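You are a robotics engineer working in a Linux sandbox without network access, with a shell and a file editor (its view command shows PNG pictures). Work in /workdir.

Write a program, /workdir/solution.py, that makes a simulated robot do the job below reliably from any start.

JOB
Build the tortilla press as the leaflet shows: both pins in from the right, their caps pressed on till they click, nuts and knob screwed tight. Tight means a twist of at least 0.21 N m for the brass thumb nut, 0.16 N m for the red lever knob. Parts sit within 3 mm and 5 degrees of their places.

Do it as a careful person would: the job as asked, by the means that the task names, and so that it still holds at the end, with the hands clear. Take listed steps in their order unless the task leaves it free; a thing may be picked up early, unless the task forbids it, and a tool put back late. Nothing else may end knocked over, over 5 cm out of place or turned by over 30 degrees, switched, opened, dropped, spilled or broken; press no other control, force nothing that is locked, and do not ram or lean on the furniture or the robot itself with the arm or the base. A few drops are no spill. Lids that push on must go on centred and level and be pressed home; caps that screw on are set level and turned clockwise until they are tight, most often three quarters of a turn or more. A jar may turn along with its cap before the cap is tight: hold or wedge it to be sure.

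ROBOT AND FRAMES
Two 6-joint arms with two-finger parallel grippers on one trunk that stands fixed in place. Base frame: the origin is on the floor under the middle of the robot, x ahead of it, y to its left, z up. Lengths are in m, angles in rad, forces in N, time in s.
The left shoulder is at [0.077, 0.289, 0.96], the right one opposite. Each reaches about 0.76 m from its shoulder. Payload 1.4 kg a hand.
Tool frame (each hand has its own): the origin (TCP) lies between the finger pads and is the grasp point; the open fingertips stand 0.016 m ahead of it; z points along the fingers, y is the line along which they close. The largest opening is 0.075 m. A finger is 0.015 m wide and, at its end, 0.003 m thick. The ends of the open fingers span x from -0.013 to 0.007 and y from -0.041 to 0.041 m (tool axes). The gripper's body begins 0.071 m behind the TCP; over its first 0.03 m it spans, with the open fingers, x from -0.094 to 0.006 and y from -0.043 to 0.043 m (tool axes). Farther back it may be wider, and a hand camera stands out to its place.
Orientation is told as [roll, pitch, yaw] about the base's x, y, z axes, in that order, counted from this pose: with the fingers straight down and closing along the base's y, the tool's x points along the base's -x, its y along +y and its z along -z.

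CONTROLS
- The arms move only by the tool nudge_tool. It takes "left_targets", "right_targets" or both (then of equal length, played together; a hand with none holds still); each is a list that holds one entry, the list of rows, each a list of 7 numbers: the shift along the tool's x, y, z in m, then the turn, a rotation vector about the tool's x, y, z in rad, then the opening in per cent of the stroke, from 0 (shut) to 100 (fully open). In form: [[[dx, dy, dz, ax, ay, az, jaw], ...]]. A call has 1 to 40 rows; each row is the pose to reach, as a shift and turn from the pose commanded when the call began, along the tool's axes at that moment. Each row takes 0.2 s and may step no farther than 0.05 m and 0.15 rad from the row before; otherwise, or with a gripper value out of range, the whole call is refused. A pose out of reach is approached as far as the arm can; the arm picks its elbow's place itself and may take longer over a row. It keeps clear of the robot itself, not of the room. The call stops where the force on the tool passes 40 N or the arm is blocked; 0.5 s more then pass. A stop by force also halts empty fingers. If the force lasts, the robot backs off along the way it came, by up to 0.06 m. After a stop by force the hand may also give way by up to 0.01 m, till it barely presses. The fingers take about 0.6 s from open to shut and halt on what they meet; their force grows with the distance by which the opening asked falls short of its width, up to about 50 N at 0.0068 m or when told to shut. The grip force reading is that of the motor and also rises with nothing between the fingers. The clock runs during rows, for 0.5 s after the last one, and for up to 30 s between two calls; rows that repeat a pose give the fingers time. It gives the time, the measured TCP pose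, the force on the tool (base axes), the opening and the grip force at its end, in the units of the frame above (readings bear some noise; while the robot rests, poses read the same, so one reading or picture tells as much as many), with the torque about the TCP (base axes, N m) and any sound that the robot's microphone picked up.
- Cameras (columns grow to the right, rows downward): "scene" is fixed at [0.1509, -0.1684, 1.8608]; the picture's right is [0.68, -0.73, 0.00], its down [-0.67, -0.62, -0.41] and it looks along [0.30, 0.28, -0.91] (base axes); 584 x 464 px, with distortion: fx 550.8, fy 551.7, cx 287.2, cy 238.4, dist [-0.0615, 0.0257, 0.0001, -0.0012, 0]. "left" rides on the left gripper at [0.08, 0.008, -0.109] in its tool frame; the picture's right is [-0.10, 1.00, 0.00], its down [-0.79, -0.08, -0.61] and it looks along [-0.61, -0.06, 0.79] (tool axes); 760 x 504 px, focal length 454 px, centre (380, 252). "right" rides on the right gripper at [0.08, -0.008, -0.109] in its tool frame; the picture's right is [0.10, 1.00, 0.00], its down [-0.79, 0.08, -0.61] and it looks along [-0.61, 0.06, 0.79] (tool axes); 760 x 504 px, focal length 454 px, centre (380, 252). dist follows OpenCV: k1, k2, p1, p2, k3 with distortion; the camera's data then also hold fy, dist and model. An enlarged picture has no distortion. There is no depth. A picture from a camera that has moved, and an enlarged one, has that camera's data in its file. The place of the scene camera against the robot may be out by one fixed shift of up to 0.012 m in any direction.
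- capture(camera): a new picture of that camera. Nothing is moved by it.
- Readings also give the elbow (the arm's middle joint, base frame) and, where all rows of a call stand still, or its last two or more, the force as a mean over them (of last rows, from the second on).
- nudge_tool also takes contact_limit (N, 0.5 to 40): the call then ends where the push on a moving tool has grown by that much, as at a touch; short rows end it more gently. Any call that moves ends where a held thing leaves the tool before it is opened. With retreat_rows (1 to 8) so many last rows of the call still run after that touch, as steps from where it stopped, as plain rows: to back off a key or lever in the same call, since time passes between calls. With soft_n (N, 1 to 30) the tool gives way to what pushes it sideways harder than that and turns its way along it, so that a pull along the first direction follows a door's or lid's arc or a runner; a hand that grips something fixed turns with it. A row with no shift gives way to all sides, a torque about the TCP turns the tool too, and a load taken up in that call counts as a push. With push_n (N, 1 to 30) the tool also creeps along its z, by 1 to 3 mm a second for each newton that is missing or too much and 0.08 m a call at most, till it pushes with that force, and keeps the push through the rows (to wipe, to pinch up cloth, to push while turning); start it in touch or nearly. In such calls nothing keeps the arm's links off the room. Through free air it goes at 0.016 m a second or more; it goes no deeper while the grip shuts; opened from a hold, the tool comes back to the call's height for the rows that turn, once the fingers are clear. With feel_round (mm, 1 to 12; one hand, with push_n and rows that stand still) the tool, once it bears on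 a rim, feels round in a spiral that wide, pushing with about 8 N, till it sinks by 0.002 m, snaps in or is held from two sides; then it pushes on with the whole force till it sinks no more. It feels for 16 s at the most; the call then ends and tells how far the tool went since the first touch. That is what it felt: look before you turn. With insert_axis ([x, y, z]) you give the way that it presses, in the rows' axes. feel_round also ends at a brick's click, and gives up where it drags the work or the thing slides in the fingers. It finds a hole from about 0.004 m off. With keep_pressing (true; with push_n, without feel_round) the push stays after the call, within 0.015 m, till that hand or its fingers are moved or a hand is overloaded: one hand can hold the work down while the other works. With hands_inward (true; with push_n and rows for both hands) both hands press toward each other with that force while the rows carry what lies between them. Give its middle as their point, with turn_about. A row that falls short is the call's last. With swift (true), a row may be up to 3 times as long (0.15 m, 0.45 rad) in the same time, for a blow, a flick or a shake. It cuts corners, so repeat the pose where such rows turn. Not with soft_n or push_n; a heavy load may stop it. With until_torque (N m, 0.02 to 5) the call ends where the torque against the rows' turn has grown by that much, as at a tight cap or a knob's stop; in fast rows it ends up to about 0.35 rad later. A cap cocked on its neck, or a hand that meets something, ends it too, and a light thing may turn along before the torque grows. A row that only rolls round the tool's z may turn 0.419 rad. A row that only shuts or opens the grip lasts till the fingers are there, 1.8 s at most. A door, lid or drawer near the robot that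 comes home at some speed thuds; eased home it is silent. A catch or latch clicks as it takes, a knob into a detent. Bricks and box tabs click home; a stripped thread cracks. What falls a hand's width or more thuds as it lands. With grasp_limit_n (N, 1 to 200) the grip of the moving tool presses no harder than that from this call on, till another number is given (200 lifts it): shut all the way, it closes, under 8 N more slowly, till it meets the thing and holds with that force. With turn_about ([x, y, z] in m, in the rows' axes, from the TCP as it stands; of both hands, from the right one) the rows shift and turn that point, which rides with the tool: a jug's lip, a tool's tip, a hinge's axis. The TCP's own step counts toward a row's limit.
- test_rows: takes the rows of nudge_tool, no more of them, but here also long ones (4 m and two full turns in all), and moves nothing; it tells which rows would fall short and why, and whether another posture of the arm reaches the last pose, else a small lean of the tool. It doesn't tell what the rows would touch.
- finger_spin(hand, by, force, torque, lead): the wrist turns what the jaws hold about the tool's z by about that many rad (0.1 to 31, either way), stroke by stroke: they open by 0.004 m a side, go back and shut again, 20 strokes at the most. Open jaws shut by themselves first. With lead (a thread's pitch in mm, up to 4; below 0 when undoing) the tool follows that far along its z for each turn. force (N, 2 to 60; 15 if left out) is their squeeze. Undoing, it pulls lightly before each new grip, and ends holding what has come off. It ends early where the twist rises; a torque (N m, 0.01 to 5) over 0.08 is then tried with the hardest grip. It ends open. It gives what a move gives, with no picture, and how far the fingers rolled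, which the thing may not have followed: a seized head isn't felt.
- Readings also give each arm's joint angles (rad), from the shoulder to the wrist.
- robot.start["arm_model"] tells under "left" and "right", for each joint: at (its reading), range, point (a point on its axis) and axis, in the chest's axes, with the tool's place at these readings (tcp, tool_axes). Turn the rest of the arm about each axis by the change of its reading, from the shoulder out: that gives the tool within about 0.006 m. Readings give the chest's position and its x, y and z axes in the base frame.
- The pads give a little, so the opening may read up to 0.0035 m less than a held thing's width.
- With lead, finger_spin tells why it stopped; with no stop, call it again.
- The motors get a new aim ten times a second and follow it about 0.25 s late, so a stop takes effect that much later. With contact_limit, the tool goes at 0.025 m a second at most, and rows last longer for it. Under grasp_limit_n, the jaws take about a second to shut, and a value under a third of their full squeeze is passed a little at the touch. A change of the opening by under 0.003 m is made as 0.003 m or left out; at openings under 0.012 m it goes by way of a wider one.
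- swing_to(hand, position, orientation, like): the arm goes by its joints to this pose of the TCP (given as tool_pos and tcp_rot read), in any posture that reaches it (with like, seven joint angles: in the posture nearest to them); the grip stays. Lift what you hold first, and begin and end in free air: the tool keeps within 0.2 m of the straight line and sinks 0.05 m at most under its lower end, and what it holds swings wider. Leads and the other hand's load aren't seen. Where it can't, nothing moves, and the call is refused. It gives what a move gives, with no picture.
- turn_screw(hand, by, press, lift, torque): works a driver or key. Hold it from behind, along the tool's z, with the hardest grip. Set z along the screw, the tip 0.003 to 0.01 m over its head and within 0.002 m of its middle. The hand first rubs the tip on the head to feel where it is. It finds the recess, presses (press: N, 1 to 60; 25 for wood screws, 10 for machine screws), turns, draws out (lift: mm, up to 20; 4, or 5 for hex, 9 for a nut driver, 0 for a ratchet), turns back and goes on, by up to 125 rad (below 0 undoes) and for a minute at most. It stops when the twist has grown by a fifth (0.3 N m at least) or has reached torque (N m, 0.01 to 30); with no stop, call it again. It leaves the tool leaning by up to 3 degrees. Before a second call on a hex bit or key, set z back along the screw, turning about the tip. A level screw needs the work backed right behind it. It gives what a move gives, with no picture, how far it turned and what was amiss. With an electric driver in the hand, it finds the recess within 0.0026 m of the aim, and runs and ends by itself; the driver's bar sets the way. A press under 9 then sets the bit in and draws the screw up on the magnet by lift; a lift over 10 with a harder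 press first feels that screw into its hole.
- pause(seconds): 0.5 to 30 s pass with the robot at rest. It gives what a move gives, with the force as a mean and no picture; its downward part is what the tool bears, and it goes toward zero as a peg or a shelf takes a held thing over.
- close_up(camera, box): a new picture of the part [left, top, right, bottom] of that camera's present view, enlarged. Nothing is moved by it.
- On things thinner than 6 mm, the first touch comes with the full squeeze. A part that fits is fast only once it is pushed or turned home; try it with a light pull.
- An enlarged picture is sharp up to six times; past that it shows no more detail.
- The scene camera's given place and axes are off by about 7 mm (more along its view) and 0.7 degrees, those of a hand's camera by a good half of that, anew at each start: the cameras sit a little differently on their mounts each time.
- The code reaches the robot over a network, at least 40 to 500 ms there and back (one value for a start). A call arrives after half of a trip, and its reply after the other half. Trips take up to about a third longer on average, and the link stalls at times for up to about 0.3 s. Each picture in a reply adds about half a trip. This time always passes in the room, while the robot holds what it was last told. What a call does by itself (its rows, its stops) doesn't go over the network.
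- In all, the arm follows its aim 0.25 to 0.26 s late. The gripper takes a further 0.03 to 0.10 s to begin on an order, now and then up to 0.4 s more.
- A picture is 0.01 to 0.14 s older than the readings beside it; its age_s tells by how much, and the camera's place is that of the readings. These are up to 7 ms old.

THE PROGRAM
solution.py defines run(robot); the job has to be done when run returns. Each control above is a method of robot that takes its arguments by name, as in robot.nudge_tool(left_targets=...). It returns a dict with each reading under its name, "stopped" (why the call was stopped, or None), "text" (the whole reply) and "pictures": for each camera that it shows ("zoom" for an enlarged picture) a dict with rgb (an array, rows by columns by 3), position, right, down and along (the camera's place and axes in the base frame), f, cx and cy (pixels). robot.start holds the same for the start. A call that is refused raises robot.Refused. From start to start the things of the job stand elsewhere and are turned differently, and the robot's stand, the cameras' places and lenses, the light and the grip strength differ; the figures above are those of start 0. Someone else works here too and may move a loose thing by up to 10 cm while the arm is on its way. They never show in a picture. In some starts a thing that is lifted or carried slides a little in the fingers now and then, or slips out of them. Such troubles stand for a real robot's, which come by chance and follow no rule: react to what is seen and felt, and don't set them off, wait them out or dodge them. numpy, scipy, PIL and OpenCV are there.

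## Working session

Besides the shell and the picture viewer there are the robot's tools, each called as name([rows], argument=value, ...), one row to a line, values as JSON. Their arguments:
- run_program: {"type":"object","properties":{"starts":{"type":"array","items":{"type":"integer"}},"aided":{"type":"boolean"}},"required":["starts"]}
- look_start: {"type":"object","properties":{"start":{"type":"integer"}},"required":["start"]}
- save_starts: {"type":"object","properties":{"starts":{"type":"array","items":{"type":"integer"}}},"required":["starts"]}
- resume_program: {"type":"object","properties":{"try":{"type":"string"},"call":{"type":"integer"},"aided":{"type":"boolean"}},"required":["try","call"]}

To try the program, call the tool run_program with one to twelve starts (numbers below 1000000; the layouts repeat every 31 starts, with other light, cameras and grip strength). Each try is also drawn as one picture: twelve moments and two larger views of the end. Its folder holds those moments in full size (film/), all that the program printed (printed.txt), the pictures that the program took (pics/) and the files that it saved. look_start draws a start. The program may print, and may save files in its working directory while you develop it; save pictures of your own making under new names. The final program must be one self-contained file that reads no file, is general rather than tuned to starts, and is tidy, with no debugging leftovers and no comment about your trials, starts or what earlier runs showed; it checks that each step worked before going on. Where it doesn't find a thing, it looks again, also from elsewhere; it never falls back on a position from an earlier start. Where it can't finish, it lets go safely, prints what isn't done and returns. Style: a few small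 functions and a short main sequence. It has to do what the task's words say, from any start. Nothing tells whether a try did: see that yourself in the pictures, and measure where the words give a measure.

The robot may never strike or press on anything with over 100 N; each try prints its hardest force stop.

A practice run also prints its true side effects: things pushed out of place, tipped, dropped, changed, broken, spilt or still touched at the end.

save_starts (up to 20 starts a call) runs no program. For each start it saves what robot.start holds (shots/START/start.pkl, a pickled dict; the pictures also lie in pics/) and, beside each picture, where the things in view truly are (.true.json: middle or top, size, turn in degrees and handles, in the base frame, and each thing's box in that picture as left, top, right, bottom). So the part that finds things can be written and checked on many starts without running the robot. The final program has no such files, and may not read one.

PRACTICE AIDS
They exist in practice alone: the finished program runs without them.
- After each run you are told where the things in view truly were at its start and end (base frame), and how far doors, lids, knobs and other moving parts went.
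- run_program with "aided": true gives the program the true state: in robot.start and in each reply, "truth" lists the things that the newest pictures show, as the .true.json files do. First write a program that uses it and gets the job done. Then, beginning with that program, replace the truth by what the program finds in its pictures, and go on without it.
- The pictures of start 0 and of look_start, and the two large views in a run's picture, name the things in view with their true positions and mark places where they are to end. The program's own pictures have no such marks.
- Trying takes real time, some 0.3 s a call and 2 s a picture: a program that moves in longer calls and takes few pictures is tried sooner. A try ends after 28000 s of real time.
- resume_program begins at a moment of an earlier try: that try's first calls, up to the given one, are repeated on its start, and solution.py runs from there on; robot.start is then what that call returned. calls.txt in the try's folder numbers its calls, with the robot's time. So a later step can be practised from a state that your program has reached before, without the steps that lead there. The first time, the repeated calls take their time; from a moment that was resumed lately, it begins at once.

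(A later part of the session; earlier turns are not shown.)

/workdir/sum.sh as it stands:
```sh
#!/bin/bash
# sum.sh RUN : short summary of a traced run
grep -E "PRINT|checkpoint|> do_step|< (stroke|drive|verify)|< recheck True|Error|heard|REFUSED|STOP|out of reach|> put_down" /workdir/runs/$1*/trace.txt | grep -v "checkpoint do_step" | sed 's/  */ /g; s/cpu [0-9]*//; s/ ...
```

```bash
cd /workdir; cat src/g_plan.py src/i_find.py
```

```text
# ---------------------------------------------------------------- planning

KEEP_OUT = Shape(hulls=[[(x, y, z) for y in (-250, 250) for x, z in ((155, 0), (250, 290), (400, 290), (400, 0))]])
TRUNK = Shape([((-300, -450, 0), (170, 450, 865), 0)], [(2, (60, 300 * s, 850), 250, 85, 0) for s in BOTH], grain=200)
SWEEP = np.array([.5, .5, .35, .25, .2, .15])
BACK = pose(-.045 * Z)


def nearby(solids, points):
    low, high = points.min(0) - .05, points.max(0) + .05
    boxes = [place(T, shape.corners) for shape, T in solids]
    return [solid for solid, box in zip(solids, boxes) if (box.min(0) < high).all() and (box.max(0) > low).all()]


def gap_between(solids, others):
    cloud = np.concatenate([place(T, shape.skin) for shape, T in solids])
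    return min((shape.distance(place(inv(T), cloud)).min() for shape, T in nearby(others, cloud)), default=.05)


def clearance(arm, q, width, solids, floor=BOARD, load=None):
    """For each posture, how far the arm with its load stays from the solids and from the floor, beyond its errors."""
    chain = links(arm.side, np.atleast_2d(q))
    cloud = np.concatenate([place(T, shape.skin) for shape, T in hand_solids(np.eye(4), width)])
    margins = np.clip(.08 * norm(cloud * [1, 0, 1] - [0, 0, .01]), .0015, .015)
    if load:
        cloud = np.r_[cloud, place(load.local, load.kind.shape.skin[::1 + len(load.kind.shape.skin) // 300])]
    points = np.concatenate([place(chain[5] @ TOOL, cloud)] + [place(chain[j], LIMBS[j].skin) for j in (2, 3)], axis=1)
    gaps, heights = np.full(points.shape[:2], .06), points[..., 2] - floor
    for shape, T in nearby(solids, points.reshape(-1, 3)):
        box = place(T, shape.corners)
        near = ((points > box.min(0) - .05) & (points < box.max(0) + .05)).all(-1)
        gaps[near] = np.minimum(gaps[near], shape.distance(place(inv(T), points[near])))
    margins = np.r_[margins, np.zeros(len(cloud) - len(margins)), np.full(points.shape[1] - len(cloud), .01)]
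    return (np.array([gaps, heights]) - margins).min(2).T


def detours(arm, q):
    """Postures by way of which the arm might leave this one."""
    T = tool_pose(arm.side, q)
    inward = unit((SHOULDER[arm.side] - T[:3, 3]) * [1, 1, 0])
    shifts = [up * Z + back * inward for up, back in product((.04, .1, .18), (0, .08, .18))] + [-.06 * T[:3, 2]]
    ways = np.r_[joints_for(arm.side, np.array([pose(shift) @ T for shift in shifts])), [[q[0], 0, -.2, -.4, 0, q[5]]],
                 q + RANDOM.normal([0, -.25, -.1, -.1, 0, 0], .2, (25, 6))]
    return ways[room(ways - arm.errors[0]) > .12]


def eased(corners, step):
    """Joint angles at most about a step apart along the corners, gentle at both ends, and how far each has come."""
    lengths = np.r_[0, np.cumsum(norm(np.diff(corners, axis=0) * SWEEP))]
    far = (1 - np.cos(np.linspace(0, np.pi, int(lengths[-1] / step * 1.5) + 4))) / 2 * lengths[-1]
    return np.array([np.interp(far, lengths, column) for column in np.transpose(corners)]).T, far


def route(arm, goal, width, solids, floor, care=1.):
    """A short path of joint angles that keeps clear of everything, or None. Near its ends it may keep less clear.
    With full care, a load stays over the table."""
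    def gaps(q):
        return clearance(arm, q, width, solids, floor, arm.held)

    def need(end, far):
        return np.minimum(gaps(end) - .002 + care * np.outer(far, [.1, .35]), care * np.array([.018, .07]))

    @cache
    def free(a, b):
        path, far = eased([a, b], .03)
        least = np.minimum(need(a, far), need(b, far[-1] - far))
        return all((gaps(path[k::3]) > least[k::3]).all() for k in (1, 2, 0))

    def ways_from(end):
        ways = detours(arm, end)
        if arm.held and care == 1:
            ways = ways[tool_pose(arm.side, ways)[:, 0, 3] > min(arm.pose[0, 3], tool_pose(arm.side, goal)[0, 3]) - .02]
        return map(tuple, [end, *ways[(gaps(ways) > need(end, norm((ways - end) * SWEEP))).all(1)]])

    tracks = product([tuple(arm.joints)], ways_from(arm.joints), ways_from(goal), [tuple(goal)])
    for corners in sorted(tracks, key=lambda corners: norm(np.diff(corners, axis=0) * SWEEP).sum()):
        if free(*corners[:2]) and free(*corners[2:]) and free(*corners[1:3]):
            return eased(corners, .045)[0][1:]


class Station:
    """What it costs an arm to have a part along some poses, for each grasp and each like turn of the part.
    After failed tries, chance has a say and tighter grasps are allowed."""

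    def __init__(self, arm, kind, poses, solids, floor, grasps=None, force=0., slack=0., extra=0.):
        self.arm, self.poses, self.solids, self.floor, self.grasps = arm, poses, solids, floor, grasps or kind.grasps
        slack += .0005 * max(arm.tries - 2, 0)
        self.force, self.slack, self.extra = force, slack, extra
        hands = np.array([grasp.tool for grasp in self.grasps])[:, None, None]
        tools = np.array(poses) @ kind.likes[:, None] @ hands
        tools = np.concatenate([tools, tools[:, :, -1:] @ BACK], axis=2)
        self.q = joints_for(arm.side, tools)
        free = room(self.q - arm.errors[0]).min(-1)
        lowest = place(tools[:, :, -2], np.r_[PALM.corners[:8], LENS.corners[:8]])[..., 2].min(-1)
        self.cost = np.where((free > .12 - 8 * slack) & (lowest > floor + .008 - slack), 1, np.inf) * (
            .15 / np.maximum(free - .08, .01) + .5 * (1 + tools[:, :, -2, 2, 2]) + .05 * abs(self.q[:, :, -2, 5]))
        self.cost += 1.5 * (place(tools[:, :, -2], TIP * Z)[..., 2] < BOARD + .003)
        if force:
            push = wrench(poses[-1][:3, 3], force * poses[-1][:3, 2])
            give = joint_twists(arm.side, self.q[:, :, -2]) @ push / STIFFNESS
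            self.cost += np.where(room(self.q[:, :, -2] - arm.errors[0] - give) > .1, 6 * norm(give), np.inf)
        self.cost += .7 * min(arm.tries, 2) * RANDOM.random((len(self.grasps), 1))
        self.checked = np.zeros(self.cost.shape, bool)

    def favour_long_strokes(self):
        for g, like in np.argwhere(self.cost < np.inf):
            self.clear(g, like)
        steps = np.cumprod([np.roll(self.cost, k, axis=1) < np.inf for k in range(ROUND)], axis=0).sum(0)
        self.cost = self.cost / 4 + 25 / np.clip(steps - .7, .3, 8)

    def clear(self, g, like):
        if not self.checked[g, like]:
            q = self.q[g, like]
            self.checked[g, like] = True
            gap = clearance(self.arm, np.r_[q, [(q[-1] + q[-2]) / 2]], self.grasps[g].opening, self.solids, self.floor)
            T = tool_pose(self.arm.side, q[-2])
            blind = not unhidden(T[None, :3, 3], place(T, MOUNT[self.arm.side][:3, 3]), self.solids)[0]
            self.cost[g, like] += np.inf if gap.min() < -self.slack else 2 * blind + np.exp(-gap[:, 0].min() / .002)
        return self.cost[g, like] < np.inf

    def best_like(self, g):
        return next((like for like in np.argsort(self.cost[g]) if self.cost[g, like] < np.inf and self.clear(g, like)), None)


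def cheapest_grasp(*stations):
    """The cost and number of the grasp that looks best at all the stations."""
    costs = sum(station.cost.min(1) + station.extra for station in stations) + [grasp.cost for grasp in stations[0].grasps]
    return costs.min(), costs.argmin()


def best_plan(plans):
    """A plan is an extra cost and some legs, a leg the stations that one grasp has to serve. Gives the price of the
    cheapest plan that is free of collisions, and its legs, each with the number of its grasp."""
    def price(plan):
        return plan[0] + sum(cheapest_grasp(*leg)[0] for leg in plan[1])

    prices = np.array([price(plan) for plan in plans] + [np.inf])
    while prices.min() < np.inf:
        k = prices.argmin()
        legs = [(leg, cheapest_grasp(*leg)[1]) for leg in plans[k][1]]
        if (price(plans[k]) <= prices[k] and all(station.best_like(g) is not None for leg, g in legs for station in leg)
                and price(plans[k]) <= prices[k]):
            return prices[k], legs
        prices[k] = price(plans[k])
    return np.inf, []


def best_station(stations):
    return best_plan([(0, [[station]]) for station in stations])[1]


def viewpoints(arm, focus, distance, steep=0., across=0 * Z):
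    """Postures that look at a point from about that far, with their cameras and merits, the promising ones mostly first."""
    count = 6000
    toward = unit(RANDOM.normal(size=(count, 3)))
    toward[:, 2] = -abs(toward[:, 2])
    far = distance * RANDOM.uniform(.75, 1.7, count)
    cameras = frame(focus - toward * far[:, None], RANDOM.normal(size=(count, 3)), toward) @ pose(turn=-.22 * X)
    q = joints_for(arm.side, cameras @ inv(arm.camera.local))
    merit = steep * -toward[:, 2] - abs(far / distance - 1) - .5 * norm((q - arm.joints) * SWEEP) - 3 * (toward @ across) ** 2
    keep = np.flatnonzero((room(q - arm.errors[0]) > .2) & (toward[:, 2] < -.25))
    keep = keep[np.argsort(RANDOM.normal(-merit[keep], .5))]
    return zip(q[keep], cameras[keep], merit[keep])


def showing(shape, T, focus, reach):
    """Rates a view by how much of a shape it shows near a point."""
    def rate(view, solids):
        near = [norm(place(T, at) - focus) < reach for at in (Edges(view, shape, T, solids).at, shape.at)]
        return 5 * np.sqrt(near[0].sum() / (near[1].sum() + 1))
    return rate

# ---------------------------------------------------------------- finding the parts

LEVELS = {.006: "base", .034: "base", .054: "plate", .072: "plate", .094: "block", .12: "lever"}


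def strike_out(picture, part):
    kind = part.kind
    fit = Fit(picture, kind.shape, part.pose, part_spread(kind, part.pose, 5, 2), picture.blockers)
    picture.blank([(kind.shape, fit.pose if fit.good else part.pose)], 1)


def rated(picture, part, T):
    """How well a picture shows a part near a pose, and the pose that it shows."""
    kind = part.kind
    for tilt in (10, 4) if part.strayed else (5,) if kind in (BLOCK, LEVER, KNOB, PLATE) else (2,):
        fit = Fit(picture, kind.shape, T, part_spread(kind, T, 4, [tilt, tilt, 2]), picture.blockers)
        T = fit.pose
    if fit.hidden:
        return 0, T
    paint = picture.paint_score(picture.project(place(fit.edges.seen, kind.core)), kind.paint)
    return (fit.merit + .25 * paint) * min(1, fit.edges.shown / .8) ** .5, T


def sighting(pictures, part, allowed, levels=(BOARD,), possible=lambda T: True):
    """The rating and pose of the best match for a part that rests on one of some levels."""
    matches = [rated(picture, part, T) for picture, rest, level in product(pictures, part.rests, levels)
               for T in candidates(picture, part.kind, pose((level - .002) * Z) @ rest, allowed)]
    return max((match for match in matches if possible(match[1])), key=lambda match: match[0], default=(0, None))


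def found_at(part, T):
    part.attach(None, T, part_spread(part.kind, T, 7, [5, 5, 4]))
    part.sure = False


def zone(cell, part, middle, reach):
    """Tells which points lie within reach of a middle, but for the part's twin and places where it was seen by mistake."""
    twins = [twin.middle for twin in cell.parts.values() if twin.kind is part.kind and twin.known and not twin.parent]
    return lambda xy: np.all([(abs(xy - middle[:2]) < reach).all(1)] + [norm(xy - at[:2]) > .025 for at in part.not_at + twins], axis=0)


def search(cell, pictures, parts):
    """Looks for parts on the table, the largest first, and tells whether it found them all."""
    for picture, part in product(pictures, cell.parts.values()):
        if part.known:
            strike_out(picture, part)
    for part in parts:
        rating, T = sighting(pictures, part, zone(cell, part, cell.origin - .03 * X, [.22, .62]))
        if rating > .62:
            found_at(part, T)
            for picture in pictures:
                strike_out(picture, part)
    return all(part.known for part in parts)


def search_press(cell, pictures, part):
    """Looks for a part that has fallen on the press or against it."""
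    levels = [TABLE + level for level, name in LEVELS.items() if cell.parts[name] in cell.built]
    for picture in pictures:
        picture.explain(cell.things())
    rating, T = sighting(pictures, part, zone(cell, part, cell.origin, .16), levels,
                         lambda T: abs(gap_between([(part.kind.shape, T)], cell.things())) < .008)
    if rating > .66:
        found_at(part, T)
    return part.known


def hunt(cell, part, near):
    """Looks for a part round a point, then on the press and all over the table, with either hand."""
    grid = [cell.origin[:2] + offset for offset in product((-.12, .05), np.arange(-.45, .5, .15))]
    for count, spot in enumerate([near[:2], near[:2]] + sorted(grid, key=lambda spot: norm(spot - near[:2]))):
        spot = spot + RANDOM.uniform(-.03, .03, 2)
        arm = min(cell.arms, key=lambda arm: norm(spot - SHOULDER[arm.side][:2]) + 9 * bool(arm.held))
        if search(cell, sweep(cell, arm, *spot), [part]):
            return
        if part.strayed and cell.base.known and count % 3 == 1 and search_press(cell, sweep(cell, arm, *cell.origin[:2]), part):
            return
    part.not_at = []
    raise Trouble(f"the {part.name} was not found")


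def survey(cell):
    """Finds the base, then the parts to its left and right."""
    parts = list(cell.parts.values())
    hunt(cell, cell.base, cell.origin + .05 * X)
    T = frame([*cell.base.pose[:2, 3], TABLE], cell.base.pose[:3, 1], Z)
    cell.base.attach(None, T, part_spread(BASE, T, [15, 15, .3], [.4, .4, 3]))
    cell.origin, cell.base.sure = np.r_[cell.base.middle[:2], TABLE], True
    for arm, side, wanted in zip(cell.arms, (1, -1), (parts[1:4], parts[4:])):
        offsets = [(0, 0), (-.1, .25), (.06, .27)] + [(0, .38)] * (side > 0)
        pictures = [picture for x, y in offsets for picture in sweep(cell, arm, *cell.origin[:2] + [x, side * y])]
        search(cell, pictures, wanted)
        for part in wanted:
            part.last = cell.origin + side * .27 * Y
    for part in parts:
        if not part.known:
            with suppress(Trouble):
                hunt(cell, part, part.last)
    cell.floor = BOARD


def turned_round(part):
    """The part's pose had it lain the other way round."""
    return spin(Z, np.pi, part.middle) @ part.pose


def way_round(cell, arm, picture, part):
    """How much better a picture shows the part as believed than the other way round, by the edges that differ."""
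    kind, solids = part.kind, blockers(cell, arm, part)
    fits = [Fit(picture, kind.shape, T, part_spread(kind, T, 1.5, 2), solids) for T in (part.pose, turned_round(part))]
    if not all(fit.merit for fit in fits):
        return 0
    apart = norm(fits[0].edges.pixels[:, None] - fits[1].edges.pixels) / fits[0].edges.scale.mean()
    differing = [apart.min(1) > .0016, apart.min(0) > .0016]
    return np.subtract(*[((fit.scores - .3) * fit.edges.weights)[own].sum() for fit, own in zip(fits, differing)])


def recheck(cell, arm, picture, part):
    """Takes up another pose for a loose part if the picture shows that one clearly better; tells whether it is far off."""
    kind, before, picture.blockers = part.kind, part.pose, blockers(cell, arm, part)
    level = max(underside(kind, before) - .006 * part.cradled, BOARD)
    rating, T = sighting([picture], part, lambda xy: norm(xy - part.middle[:2]) < .03, [level])
    if rating > max(rated(picture, part, before)[0] + .06, .62):
        found_at(part, T)
    return norm(place(part.pose @ kind.likes, kind.shape.corners) - place(before, kind.shape.corners)).max(1).min() > .012


def inspect(cell, part, focus=None):
    """Looks closely at a part from several sides; tells whether it is where it was believed to be."""
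    arms = sorted((arm for arm in cell.arms if not arm.held), key=lambda arm: norm(part.middle - SHOULDER[arm.side]))
    size, loose = part.kind.shape.radius if focus is None else .02, not part.parent and part is not cell.base
    view, hits, evidence, last = 0 * Z, 0, 0, 4
    for count in range(9):
        if count > last or hits >= 2 and (evidence > 1 or part.sure or not (loose and part.kind.two_ways)):
            break
        arm, point = arms[0], part.middle if focus is None else focus
        park(cell, arm.partner)
        if not aim_camera(cell, arm, viewpoints(arm, point, .17 + 1.2 * size, 1, view),
                          showing(part.kind.shape, part.pose, point, .1 + .4 * size)):
            arms.reverse()
            continue
        view, picture = unit(point - arm.camera.pose[:3, 3]), arm.picture()
        for other in dict.fromkeys([cell.base, part.parent or cell.base]) if part is not cell.base else ():
            track(cell, arm, picture, other)
        if loose and recheck(cell, arm, picture, part):
            hits, evidence, last = 0, 0, max(last, count + 2)
        if loose and part.kind.two_ways and not part.sure:
            if part.kind is CAP and track(cell, arm, picture, part).good:
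                picture = arm.picture(part.middle, .035)
            evidence += way_round(cell, arm, picture, part)
            if evidence < 0:
                evidence = -evidence
                part.attach(None, turned_round(part), part_spread(part.kind, turned_round(part), 4, 4))
        hits += track(cell, arm, picture, part).good
    part.sure = hits >= 2
    return part.sure


def locate(cell, part):
    """Makes sure of where a part lies, and finds it again if it has been pushed, moved or dropped."""
    trusted = part.sure
    for attempt in range(5):
        if not part.known:
            hunt(cell, part, part.last)
        if inspect(cell, part):
            return
        if part is cell.base and attempt < 2:
            part.doubt([25, 25, .3], [.3, .3, 5])
        elif part.parent and not attempt:
            part.doubt(4, 6)
        else:
            part.lose(mistaken=not trusted)
            trusted = False
    raise Trouble(f"the {part.name} could not be made out")
```

```bash
cd /workdir; for s in 62 64 65 67; do echo == $s; ./sum.sh 030_start$s; done
```

```text
== 62
 20 53.9 > do_step plate
 34 96.6 > put_down station(left)
 91 204.3 < drive True [-0.5 0.7 0.8] turn [-0.2 0.0 0.3] 
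 100 228.7 < verify [-1.6 0.6 -0.3] turn [0.1 0.1 0.2] 
 100 228.7 > do_step long pin
 119 286.8 > put_down station(right)
 204 423.2 < drive True [-1.0 -0.6 -0.0] turn [-0.3 0.7 -0.4] 
 238 465.9 < drive True [0.7 -1.9 0.2] turn [-0.2 -0.1 0.0] 
 248 503.8 < verify [0.3 -1.2 0.3] turn [-0.1 -0.0 -0.0] 
 248 503.8 > do_step first cap
 269 595.8 > put_down station(left)
 294 658.6 > put_down station(right)
 354 771.3 < drive True [-1.1 -0.8 -2.0] turn [-0.2 -0.3 -0.6] 
 363 779.9 . nudge l 2 w16.7 g49.6 F[-0.7, 10.0, 0.6] T[0.17, -0.05, 0.02] heard: snap
 382 816.6 < verify [-0.0 -0.0 -0.0] turn [0.0 -0.0 0.0] 
 382 816.6 > do_step block
 417 888.1 < drive True [-0.1 0.5 0.4] turn [-0.2 0.1 0.1] 
 426 910.7 < verify [-0.1 0.0 0.6] turn [0.1 0.0 0.1] 
 426 910.7 > do_step fork
 470 993.0 < drive True [-0.0 0.4 0.4] turn [-0.4 -0.1 0.2] 
 479 1014.4 < verify [-0.6 0.3 -0.3] turn [0.1 0.0 0.1] 
 479 1014.4 > do_step first nut
 515 1103.4 < drive False [1.2 0.2 15.1] turn [0.4 -0.4 -0.2] 
 535 1131.0 < drive True [0.3 -0.2 0.7] turn [0.0 -0.4 0.2] 
0.08 0.06 0.08 0.03 0.05 -0.03 0.06 0.04 0.04 0.08 0.03 0.04 0.02 0.04 0.03 -0.00 0.03 0.05 0.05 0.01 0.02 0.05 0.06 0.04 0.06 0.03 0.04 0.04 0.05 0.04 0.09 0.03 0.04 0.02 0.06 0.02 0.05 0.05 -0.01 0.00 0.06 0.07 0.04 0.05 0.03 0.05 0.04 0.04 0.03 0.06 0.03 0.02 0.07 0.08 0.06 0.05 0.04 0.05 0.03 0.06 0.03 0.09 0.02 0.02 0.02 0.02 0.05 0.05 0.07 0.04 0.04 0.06 0.03 0.01 0.04 0.05 0.27 0.26 0.30 0.42 0.31 0.28 0.46 
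 712 1650.8 < verify [0.1 -0.0 0.6] turn [0.0 0.0 0.0] 
 712 1650.8 > do_step second nut
 748 1724.7 < drive True [0.5 0.0 0.3] turn [-0.2 -0.1 0.1] 
0.04 0.08 0.06 0.03 0.01 0.04 0.06 0.08 0.02 0.05 0.02 0.05 0.04 0.05 0.03 0.06 0.05 0.00 0.05 0.05 0.06 0.05 0.03 0.03 0.07 0.04 0.07 0.05 0.06 0.06 0.02 0.04 0.05 0.06 0.05 0.02 0.03 0.10 0.05 0.09 0.05 
 871 2227.0 < stroke TROUBLE the fingers have lost the second nut
 871 2227.0 PRINT second nut: the fingers have lost the second nut 
 871 2227.0 == checkpoint trouble
0.03 0.09 0.05 0.05 0.07 0.06 0.04 0.08 0.03 0.00 0.04 0.05 0.06 0.16 0.20 
 913 2354.8 < stroke TROUBLE the fingers have lost the second nut
 913 2354.8 PRINT second nut: the fingers have lost the second nut 
 913 2354.8 == checkpoint trouble
0.02 0.20 0.18 0.23 0.36 0.48 0.30 0.30 0.29 0.27 0.25 0.24 0.17 0.24 0.05 0.02 0.10 0.37 0.52 
 964 2501.4 < verify [0.0 -0.4 0.3] turn [0.1 0.0 -0.0] 
 964 2501.4 > do_step lever
1000 2563.7 < drive True [0.7 -0.1 -0.1] turn [-0.1 -0.2 0.1] 
1009 2586.7 < verify [0.9 -0.5 1.0] turn [-0.2 -0.1 -0.1] 
1009 2586.7 > do_step short pin
1055 2670.3 < drive True [0.3 0.3 -0.6] turn [-0.3 0.0 0.2] 
1064 2694.4 < verify [0.6 0.7 1.1] turn [0.1 -0.0 0.0] 
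1064 2694.4 > do_step second cap
1083 2739.4 > put_down station(right)
1148 2854.4 < drive True [-0.0 0.3 -2.0] turn [0.0 0.4 0.2] 
1168 2874.4 . nudge r 2 w17.8 g50.7 F[0.3, -20.6, -2.5] T[-0.21, 0.08, -0.04] heard: snap
1198 2919.9 < verify [0.1 0.1 -0.0] turn [-0.1 0.0 0.0] 
1198 2919.9 > do_step knob
1233 2995.3 < drive True [-0.1 -0.6 0.3] turn [-0.1 -0.5 0.1] 
0.09 0.04 -0.03 -0.00 0.02 0.04 -0.00 0.03 -0.05 0.10 0.07 0.00 0.05 0.05 0.06 0.06 -0.04 0.06 0.07 0.02 0.02 0.06 0.03 0.05 0.04 0.01 0.08 0.03 0.05 0.04 0.05 0.02 0.08 0.03 0.04 0.03 0.07 0.01 0.08 0.09 0.05 0.07 0.03 0.01 0.08 0.05 0.02 0.06 0.07 0.02 0.03 0.03 0.04 0.03 0.03 0.04 0.06 0.05 0.06 0.00 0.06 0.04 0.06 0.02 0.06 0.22 0.27 0.20 0.25 0.32 0.42 0.55 
1430 3604.7 < verify [0.3 0.4 0.7] turn [-0.2 0.2 0.0] 
1431 3611.6 == checkpoint end
1431 3611.6 PRINT calls 1431 time 3611.6 Type: None
1431 3611.6 == checkpoint trouble
== 64
 20 61.4 > do_step plate
 23 82.6 < recheck True 
 67 172.6 < drive True [0.1 -0.6 0.1] turn [-0.0 0.1 0.0] 
 76 196.5 < verify [-0.1 -0.0 -0.8] turn [-0.2 0.3 0.4] 
 76 196.5 > do_step long pin
 94 253.8 > put_down station(right)
 156 372.6 < drive True [-0.3 -0.3 0.5] turn [-0.2 0.0 -0.2] 
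 197 434.9 < drive True [0.6 -0.6 -0.6] turn [-0.3 0.1 0.1] 
 206 464.8 < verify [0.7 0.2 0.7] turn [-0.0 -0.0 -0.0] 
 206 464.8 > do_step first cap
 228 564.2 > put_down station(left)
 261 651.2 > put_down station(right)
 280 700.5 < recheck True 
 333 800.0 < drive True [-0.2 0.1 -0.7] turn [0.1 0.2 -0.2] 
 348 818.0 . nudge l 2 w16.8 g53.2 F[-2.8, 19.2, -0.1] T[0.24, -0.01, 0.06] heard: snap
 373 865.6 < verify [0.0 0.2 -0.0] turn [-0.0 -0.0 -0.0] 
 373 865.6 > do_step block
 407 944.7 < drive True [-0.0 -0.1 0.2] turn [0.2 0.0 0.2] 
 416 969.4 < verify [0.1 -0.4 0.5] turn [0.1 -0.0 0.1] 
 416 969.4 > do_step fork
 455 1049.8 < drive True [1.0 -0.3 0.8] turn [-0.1 0.1 0.2] 
 464 1075.3 < verify [-0.8 0.0 0.2] turn [-0.1 -0.1 0.0] 
 464 1075.3 > do_step first nut
 500 1170.6 < drive True [0.1 0.0 0.2] turn [0.2 0.3 0.2] 
0.05 0.03 0.05 0.06 0.04 0.03 0.01 0.03 0.06 0.01 0.02 -0.01 0.01 -0.00 0.04 0.02 0.01 0.00 0.03 0.03 0.03 0.09 0.06 0.03 0.07 0.05 0.05 0.03 0.01 0.06 0.04 0.02 0.03 0.01 -0.01 0.01 -0.01 0.01 0.07 0.04 0.06 0.04 0.04 0.04 0.01 0.04 0.00 0.03 0.04 0.03 0.04 0.04 0.03 0.05 0.07 -0.01 0.02 0.04 0.01 0.01 0.04 0.04 0.01 0.04 0.10 0.02 0.06 -0.02 0.03 -0.02 -0.02 -0.01 0.02 -0.01 -0.02 0.04 0.02 -0.01 -0.09 0.00 0.00 0.07 0.14 0.14 0.15 0.24 0.22 0.27 0.29 0.31 0.36 0.33 0.34 0.32 0.28 0.32 0.40 
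 722 1995.3 < verify [0.1 0.0 0.4] turn [-0.0 0.0 0.0] 
 722 1995.3 > do_step second nut
 752 2059.5 < drive True [0.0 0.0 0.5] turn [0.2 0.3 -0.2] 
0.06 0.04 0.08 0.04 0.00 0.03 0.06 0.02 0.08 0.05 0.05 0.00 -0.05 0.04 0.02 0.01 0.07 0.02 0.00 0.06 0.02 0.02 0.04 0.05 0.07 0.04 -0.01 -0.01 0.06 -0.04 0.07 0.05 0.01 0.05 0.03 0.03 0.04 0.08 0.02 -0.04 -0.03 0.06 0.04 0.02 0.02 0.01 0.05 0.04 0.05 0.04 0.05 0.06 0.03 0.00 0.04 0.03 -0.03 -0.02 0.04 0.01 0.07 0.02 0.05 0.01 0.04 0.04 0.05 0.06 0.02 0.20 0.22 0.37 0.38 0.37 0.41 0.27 0.26 0.25 0.21 0.21 0.13 0.21 0.06 -0.03 -0.11 0.28 0.44 
 941 2732.4 < verify [0.2 -0.0 0.2] turn [0.0 0.0 -0.0] 
 941 2732.4 > do_step lever
 979 2813.8 < drive True [1.4 -0.3 0.7] turn [0.0 -0.1 0.0] 
 988 2839.5 < verify [1.2 -0.5 0.6] turn [0.1 -0.3 -0.1] 
 988 2839.5 > do_step short pin
1041 2946.8 < drive True [-0.9 0.6 -0.2] turn [0.2 -0.0 -0.0] 
1050 2971.1 < verify [0.9 0.3 0.7] turn [0.3 -0.2 0.0] 
1050 2971.1 > do_step second cap
1070 3021.7 > put_down station(right)
1133 3153.2 < drive True [-0.3 0.1 -1.5] turn [0.1 0.3 0.1] 
1146 3168.8 . nudge l 2 w16.8 g52.9 F[1.0, 16.2, 2.2] T[0.25, 0.04, 0.01] heard: snap
1169 3214.2 < verify [0.1 0.1 -0.1] turn [-0.0 -0.0 -0.0] 
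1169 3214.2 > do_step knob
1208 3302.9 < drive True [0.9 -0.5 0.7] turn [-0.1 -0.1 0.1] 
0.06 0.07 0.03 -0.01 0.00 0.04 0.05 0.07 0.04 0.05 0.05 0.06 0.03 0.04 0.08 0.02 0.05 0.07 0.07 0.07 0.04 0.08 0.07 0.05 0.02 0.06 0.06 0.03 0.03 0.09 0.07 0.04 0.07 0.07 0.08 0.07 0.07 0.05 0.07 0.10 0.07 0.09 0.03 0.04 0.03 0.06 0.08 0.03 0.07 0.02 0.03 0.05 0.08 0.07 0.06 0.06 0.06 0.05 0.06 0.06 0.04 0.07 0.03 0.08 0.04 0.04 0.01 0.08 0.07 0.13 0.24 0.29 0.30 0.30 0.48 0.37 
1447 4065.4 < verify [0.4 0.1 1.3] turn [-0.1 0.0 -0.0] 
1448 4074.5 == checkpoint end
1448 4074.5 PRINT calls 1448 time 4074.5 Type: None
1448 4074.5 == checkpoint trouble
== 65
 20 67.2 > do_step plate
 36 123.1 . nudge l 22 w0.0 g41.4 F[1.6, 0.5, -0.6] T[0.01, 0.0, 0.0] STOP stopped in row 6 (left hand): the held thing left the tool; the c
 36 123.1 PRINT plate: the left arm was stopped 
 36 123.1 == checkpoint trouble
 90 243.4 < drive True [-0.4 -0.2 -0.2] turn [-0.1 0.0 0.0] 
 99 268.0 < verify [-0.5 -0.1 -0.7] turn [-0.0 0.2 0.1] 
 99 268.0 > do_step long pin
 119 325.8 > put_down station(right)
 121 328.8 . nudge r 21 w0.0 g37.2 F[3.4, 1.4, 0.4] T[-0.03, 0.03, 0.01] STOP stopped in row 5 (right hand): the held thing left the tool; t
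 121 328.8 PRINT long pin: the right arm was stopped 
 121 328.8 == checkpoint trouble
 184 472.0 < drive True [0.4 -0.2 -1.3] turn [-0.1 -0.2 -0.2] 
 224 537.0 < drive True [0.1 0.2 0.5] turn [0.1 -0.2 0.2] 
 238 589.5 < verify [-1.6 -0.6 0.7] turn [-0.1 0.2 0.0] 
 238 589.5 > do_step first cap
 253 652.3 > put_down station(right)
 313 779.9 < drive True [-1.6 -0.5 0.5] turn [0.0 -0.2 -0.1] 
 326 797.2 . nudge l 2 w16.7 g54.6 F[-0.2, 16.3, -2.5] T[0.0, -0.05, -0.01] heard: snap
 349 843.4 < verify [0.2 -0.0 0.0] turn [-0.0 0.0 0.0] 
 349 843.4 > do_step block
 355 869.0 PRINT block: the block is not where it was 
 355 869.0 == checkpoint trouble
 407 1031.0 < drive True [-0.0 0.1 -0.3] turn [-0.0 0.1 0.0] 
 416 1056.5 < verify [-0.1 0.4 0.5] turn [0.0 -0.0 -0.0] 
 416 1056.5 > do_step fork
 460 1163.7 < drive True [-0.5 0.3 0.2] turn [-0.0 -0.1 0.3] 
 469 1190.8 < verify [-0.2 0.6 -0.1] turn [0.0 0.1 0.1] 
 469 1190.8 > do_step first nut
 506 1289.8 < drive True [0.0 -0.3 0.5] turn [0.0 -0.2 0.0] 
-0.00 -0.01 0.04 0.01 0.02 0.06 0.08 0.05 0.04 0.03 0.03 0.05 0.04 0.01 0.02 0.04 0.01 0.04 0.03 0.04 0.01 0.04 0.05 0.06 0.03 -0.02 0.02 -0.02 0.02 0.04 0.01 0.03 0.03 0.04 0.02 -0.01 -0.08 -0.03 0.05 0.04 0.00 0.05 0.01 0.02 0.03 0.01 0.03 0.02 -0.02 0.00 -0.01 0.04 0.03 0.01 0.03 0.00 -0.04 -0.05 0.05 0.03 0.02 0.05 0.02 0.09 0.03 0.01 0.05 -0.02 -0.01 0.01 0.05 0.07 0.02 0.03 0.04 -0.01 0.04 -0.04 -0.02 0.04 0.01 0.05 0.16 0.24 0.31 0.28 0.23 0.21 0.12 0.02 0.44 0.34 0.31 0.34 0.28 0.22 0.13 0.03 0.00 -0.05 0.30 0.46 
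 714 1914.9 < verify [-0.0 -0.1 0.1] turn [0.0 -0.0 0.0] 
 714 1914.9 > do_step second nut
 750 2006.3 < drive True [-0.2 -0.2 0.3] turn [0.2 -0.2 -0.2] 
0.04 0.02 0.04 0.05 -0.01 0.05 0.05 0.06 0.05 0.06 0.06 -0.01 0.02 0.08 -0.06 0.00 0.04 -0.00 0.02 0.06 0.03 0.05 0.04 0.01 0.04 0.03 0.03 0.07 0.04 0.08 0.02 0.06 0.04 0.03 0.05 0.04 0.06 0.06 0.08 0.02 0.02 -0.00 0.05 0.07 0.03 0.03 0.00 0.04 0.06 0.02 0.06 0.06 -0.01 0.07 0.05 0.02 0.02 -0.05 0.04 0.06 0.05 0.04 0.03 0.03 0.03 0.07 0.06 0.24 0.17 0.10 0.09 0.42 0.06 0.22 0.26 0.37 0.40 
 919 2656.5 < verify [-0.1 -0.1 -0.4] turn [0.0 -0.0 -0.0] 
 919 2656.5 > do_step lever
 951 2728.4 < drive False [0.5 -0.3 30.2] turn [-0.2 -0.3 0.1] 
 967 2756.7 < drive True [0.3 -0.0 0.7] turn [-0.3 0.1 0.1] 
 976 2785.7 < verify [0.2 -0.2 0.6] turn [0.3 0.0 0.2] 
 976 2785.7 > do_step short pin
 981 2811.3 < recheck True 
1036 2935.9 < drive True [-1.7 -0.3 0.4] turn [-0.3 0.2 -0.2] 
1045 2963.5 < verify [0.1 0.8 0.5] turn [0.1 0.1 -0.0] 
1045 2963.5 > do_step second cap
1063 3017.6 > put_down station(right)
1127 3157.4 < drive True [-0.6 1.0 -0.4] turn [0.2 -0.3 0.2] 
1144 3180.4 . nudge l 2 w16.7 g54.0 F[0.4, 19.8, 0.5] T[0.27, 0.01, -0.05] heard: snap
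1169 3233.9 < verify [0.1 0.4 -0.1] turn [-0.1 0.0 0.0] 
1169 3233.9 > do_step knob
1184 3275.3 > put_down station(right)
1227 3373.7 < drive True [0.0 0.5 0.8] turn [0.3 -0.5 0.5] 
0.05 0.03 0.05 -0.03 0.02 0.04 0.03 -0.05 0.00 0.03 0.09 -0.01 0.00 0.03 0.06 0.03 0.06 0.02 0.04 -0.02 0.03 0.03 0.05 0.04 0.10 0.07 0.03 0.04 -0.02 -0.02 -0.04 -0.06 -0.04 0.05 0.04 0.02 0.02 0.03 0.07 0.07 0.10 0.17 0.15 -0.01 0.01 0.04 0.03 0.06 0.19 0.27 0.25 0.23 0.63 0.28 0.45 
1389 4001.4 < verify [-0.1 0.2 0.6] turn [-0.0 -0.0 -0.0] 
1390 4010.1 == checkpoint end
1390 4010.1 PRINT calls 1390 time 4010.1 Type: None
1390 4010.1 == checkpoint trouble
== 67
 21 63.6 > do_step plate
 69 174.1 < drive True [0.2 -0.4 0.8] turn [-0.1 -0.4 0.1] 
 78 198.8 < verify [0.0 0.2 -0.5] turn [-0.1 0.1 0.2] 
 78 198.8 > do_step long pin
 102 274.0 > put_down station(left)
 167 399.9 < drive True [-0.2 0.3 -0.2] turn [-0.0 0.2 -0.2] 
 216 463.8 < drive True [1.9 -0.9 0.7] turn [0.1 -0.7 -0.4] 
 224 490.6 < verify TROUBLE the long pin is not home
 224 490.6 PRINT long pin: the long pin is not home 
 224 490.6 == checkpoint trouble
 242 542.9 < drive True [1.3 -1.6 -1.1] turn [-0.1 -0.3 -0.2] 
 252 581.3 < verify [0.6 -1.3 0.1] turn [0.0 0.0 -0.0] 
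 252 581.3 > do_step first cap
 321 724.1 < drive True [-0.3 -0.9 -2.0] turn [0.2 -0.4 -0.5] 
 336 741.5 . nudge l 2 w16.6 g50.5 F[-1.7, 20.8, -0.5] T[0.19, 0.02, -0.11] heard: snap
 361 792.6 < verify [-0.1 -0.2 -0.0] turn [0.1 0.0 -0.0] 
 361 792.6 > do_step block
 380 838.8 > put_down station(left)
 428 942.1 < drive True [-0.2 0.3 0.1] turn [0.1 -0.1 -0.3] 
 437 965.2 < verify [-0.3 -0.3 0.5] turn [-0.0 -0.0 -0.3] 
 437 965.2 > do_step fork
 473 1045.4 < drive True [-0.6 -0.1 -0.0] turn [-0.1 0.1 -0.0] 
 482 1073.8 < verify [-0.5 -0.2 -0.2] turn [0.0 -0.1 -0.1] 
 482 1073.8 > do_step first nut
 519 1164.8 < drive True [-0.6 -0.3 0.3] turn [-0.3 0.5 -0.2] 
0.06 0.00 0.05 0.00 0.07 0.03 0.05 0.00 0.06 -0.01 0.04 0.02 0.04 0.07 0.04 0.09 0.06 0.05 0.06 -0.02 -0.03 0.07 -0.00 0.04 0.04 0.01 0.06 0.02 0.05 -0.00 0.03 0.02 0.06 0.04 0.06 0.09 0.00 -0.00 0.05 0.02 0.02 0.08 -0.00 0.06 0.02 0.03 0.04 0.05 0.07 0.08 0.04 0.03 0.04 0.04 0.09 0.02 0.01 0.05 0.06 0.04 0.06 0.11 -0.09 0.39 0.18 0.18 0.12 0.05 -0.06 -0.03 0.28 0.33 0.41 
 684 1701.8 < verify [-0.2 -0.1 -0.2] turn [0.0 -0.0 0.0] 
 684 1701.8 > do_step second nut
 726 1791.8 < drive True [-0.5 0.4 0.5] turn [0.0 0.1 -0.2] 
0.07 0.04 0.05 0.04 0.02 -0.01 0.06 0.04 0.02 0.06 0.05 0.04 0.06 0.01 0.00 0.01 0.03 0.05 0.06 0.03 0.04 -0.01 0.08 0.00 0.03 0.07 0.01 0.02 0.06 0.01 0.05 0.03 0.03 0.02 0.03 -0.00 0.03 0.03 0.04 0.03 -0.02 0.06 0.00 0.03 0.03 0.01 0.02 -0.00 0.06 0.06 0.05 0.02 -0.01 0.03 0.07 0.04 0.01 0.01 0.03 0.04 0.04 0.05 0.04 0.10 0.44 0.01 0.34 0.51 
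 868 2245.0 < verify [0.1 0.1 0.3] turn [-0.0 0.0 0.0] 
 868 2245.0 > do_step lever
 872 2260.8 < recheck True 
 910 2337.5 < drive True [-0.2 0.4 0.3] turn [0.1 0.1 -0.4] 
 920 2368.1 < verify [-1.3 -0.5 0.2] turn [-0.1 -0.2 -0.3] 
 920 2368.1 > do_step short pin
 954 2468.4 . nudge l 24 w45.4 g0.0 F[-0.5, 0.2, 0.2] T[-0.01, 0.0, 0.03] left hand out of reach, approached as far as the arm can: row 14 (
 956 2470.6 . nudge l 10 w45.4 g0.1 F[0.0, 0.4, 0.6] T[0.0, 0.04, 0.02] left hand out of reach, approached as far as the arm can: row 2 (row
 958 2472.9 . nudge l 10 w45.4 g0.0 F[-0.3, 0.7, -0.1] T[0.0, 0.03, 0.0] left hand out of reach, approached as far as the arm can: row 2 (ro
 960 2475.1 . nudge l 10 w45.4 g0.1 F[0.4, 0.4, 0.6] T[0.01, -0.04, 0.01] left hand out of reach, approached as far as the arm can: row 2 (r
 960 2475.1 PRINT short pin: no free way for the left arm 
 960 2475.1 == checkpoint trouble
 963 2489.8 > put_down station(right)
1035 2660.3 < drive True [0.4 -0.0 -0.2] turn [-0.1 -0.1 -0.0] 
1044 2687.0 < verify [0.8 0.2 -0.1] turn [0.1 0.0 -0.0] 
1044 2687.0 > do_step second cap
1104 2817.5 < drive True [-1.1 -0.4 -0.2] turn [-0.0 0.4 -0.3] 
1115 2830.3 . nudge l 2 w16.6 g51.0 F[-1.3, 14.5, -1.4] T[0.24, -0.01, -0.1] heard: snap
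1136 2873.5 < verify [-0.1 -0.4 -0.1] turn [0.0 -0.0 0.0] 
1136 2873.5 > do_step knob
1155 2931.0 > put_down station(left)
1198 3030.3 < drive False [2.2 -0.9 6.6] turn [-0.9 -0.9 0.1] 
1211 3051.8 < drive True [0.6 0.1 0.0] turn [0.2 -0.2 -0.1] 
-0.01 -0.04 0.03 0.02 0.06 0.02 0.05 0.03 -0.01 -0.07 0.04 0.00 -0.00 -0.00 0.01 -0.02 -0.03 -0.07 0.01 -0.11 0.05 -0.02 0.01 0.03 0.08 0.06 0.06 0.04 0.04 0.07 0.04 0.01 0.01 0.01 0.02 -0.04 -0.01 0.01 -0.03 -0.04 0.01 0.03 -0.00 0.04 0.08 0.02 0.09 0.06 0.06 0.04 0.01 0.16 0.20 0.22 0.31 0.23 0.63 0.33 
1352 3544.0 < verify [-0.2 0.2 0.4] turn [-0.1 -0.1 -0.0] 
1353 3551.8 == checkpoint end
1353 3551.8 PRINT calls 1353 time 3551.8 Type: None
1353 3551.8 == checkpoint trouble
```

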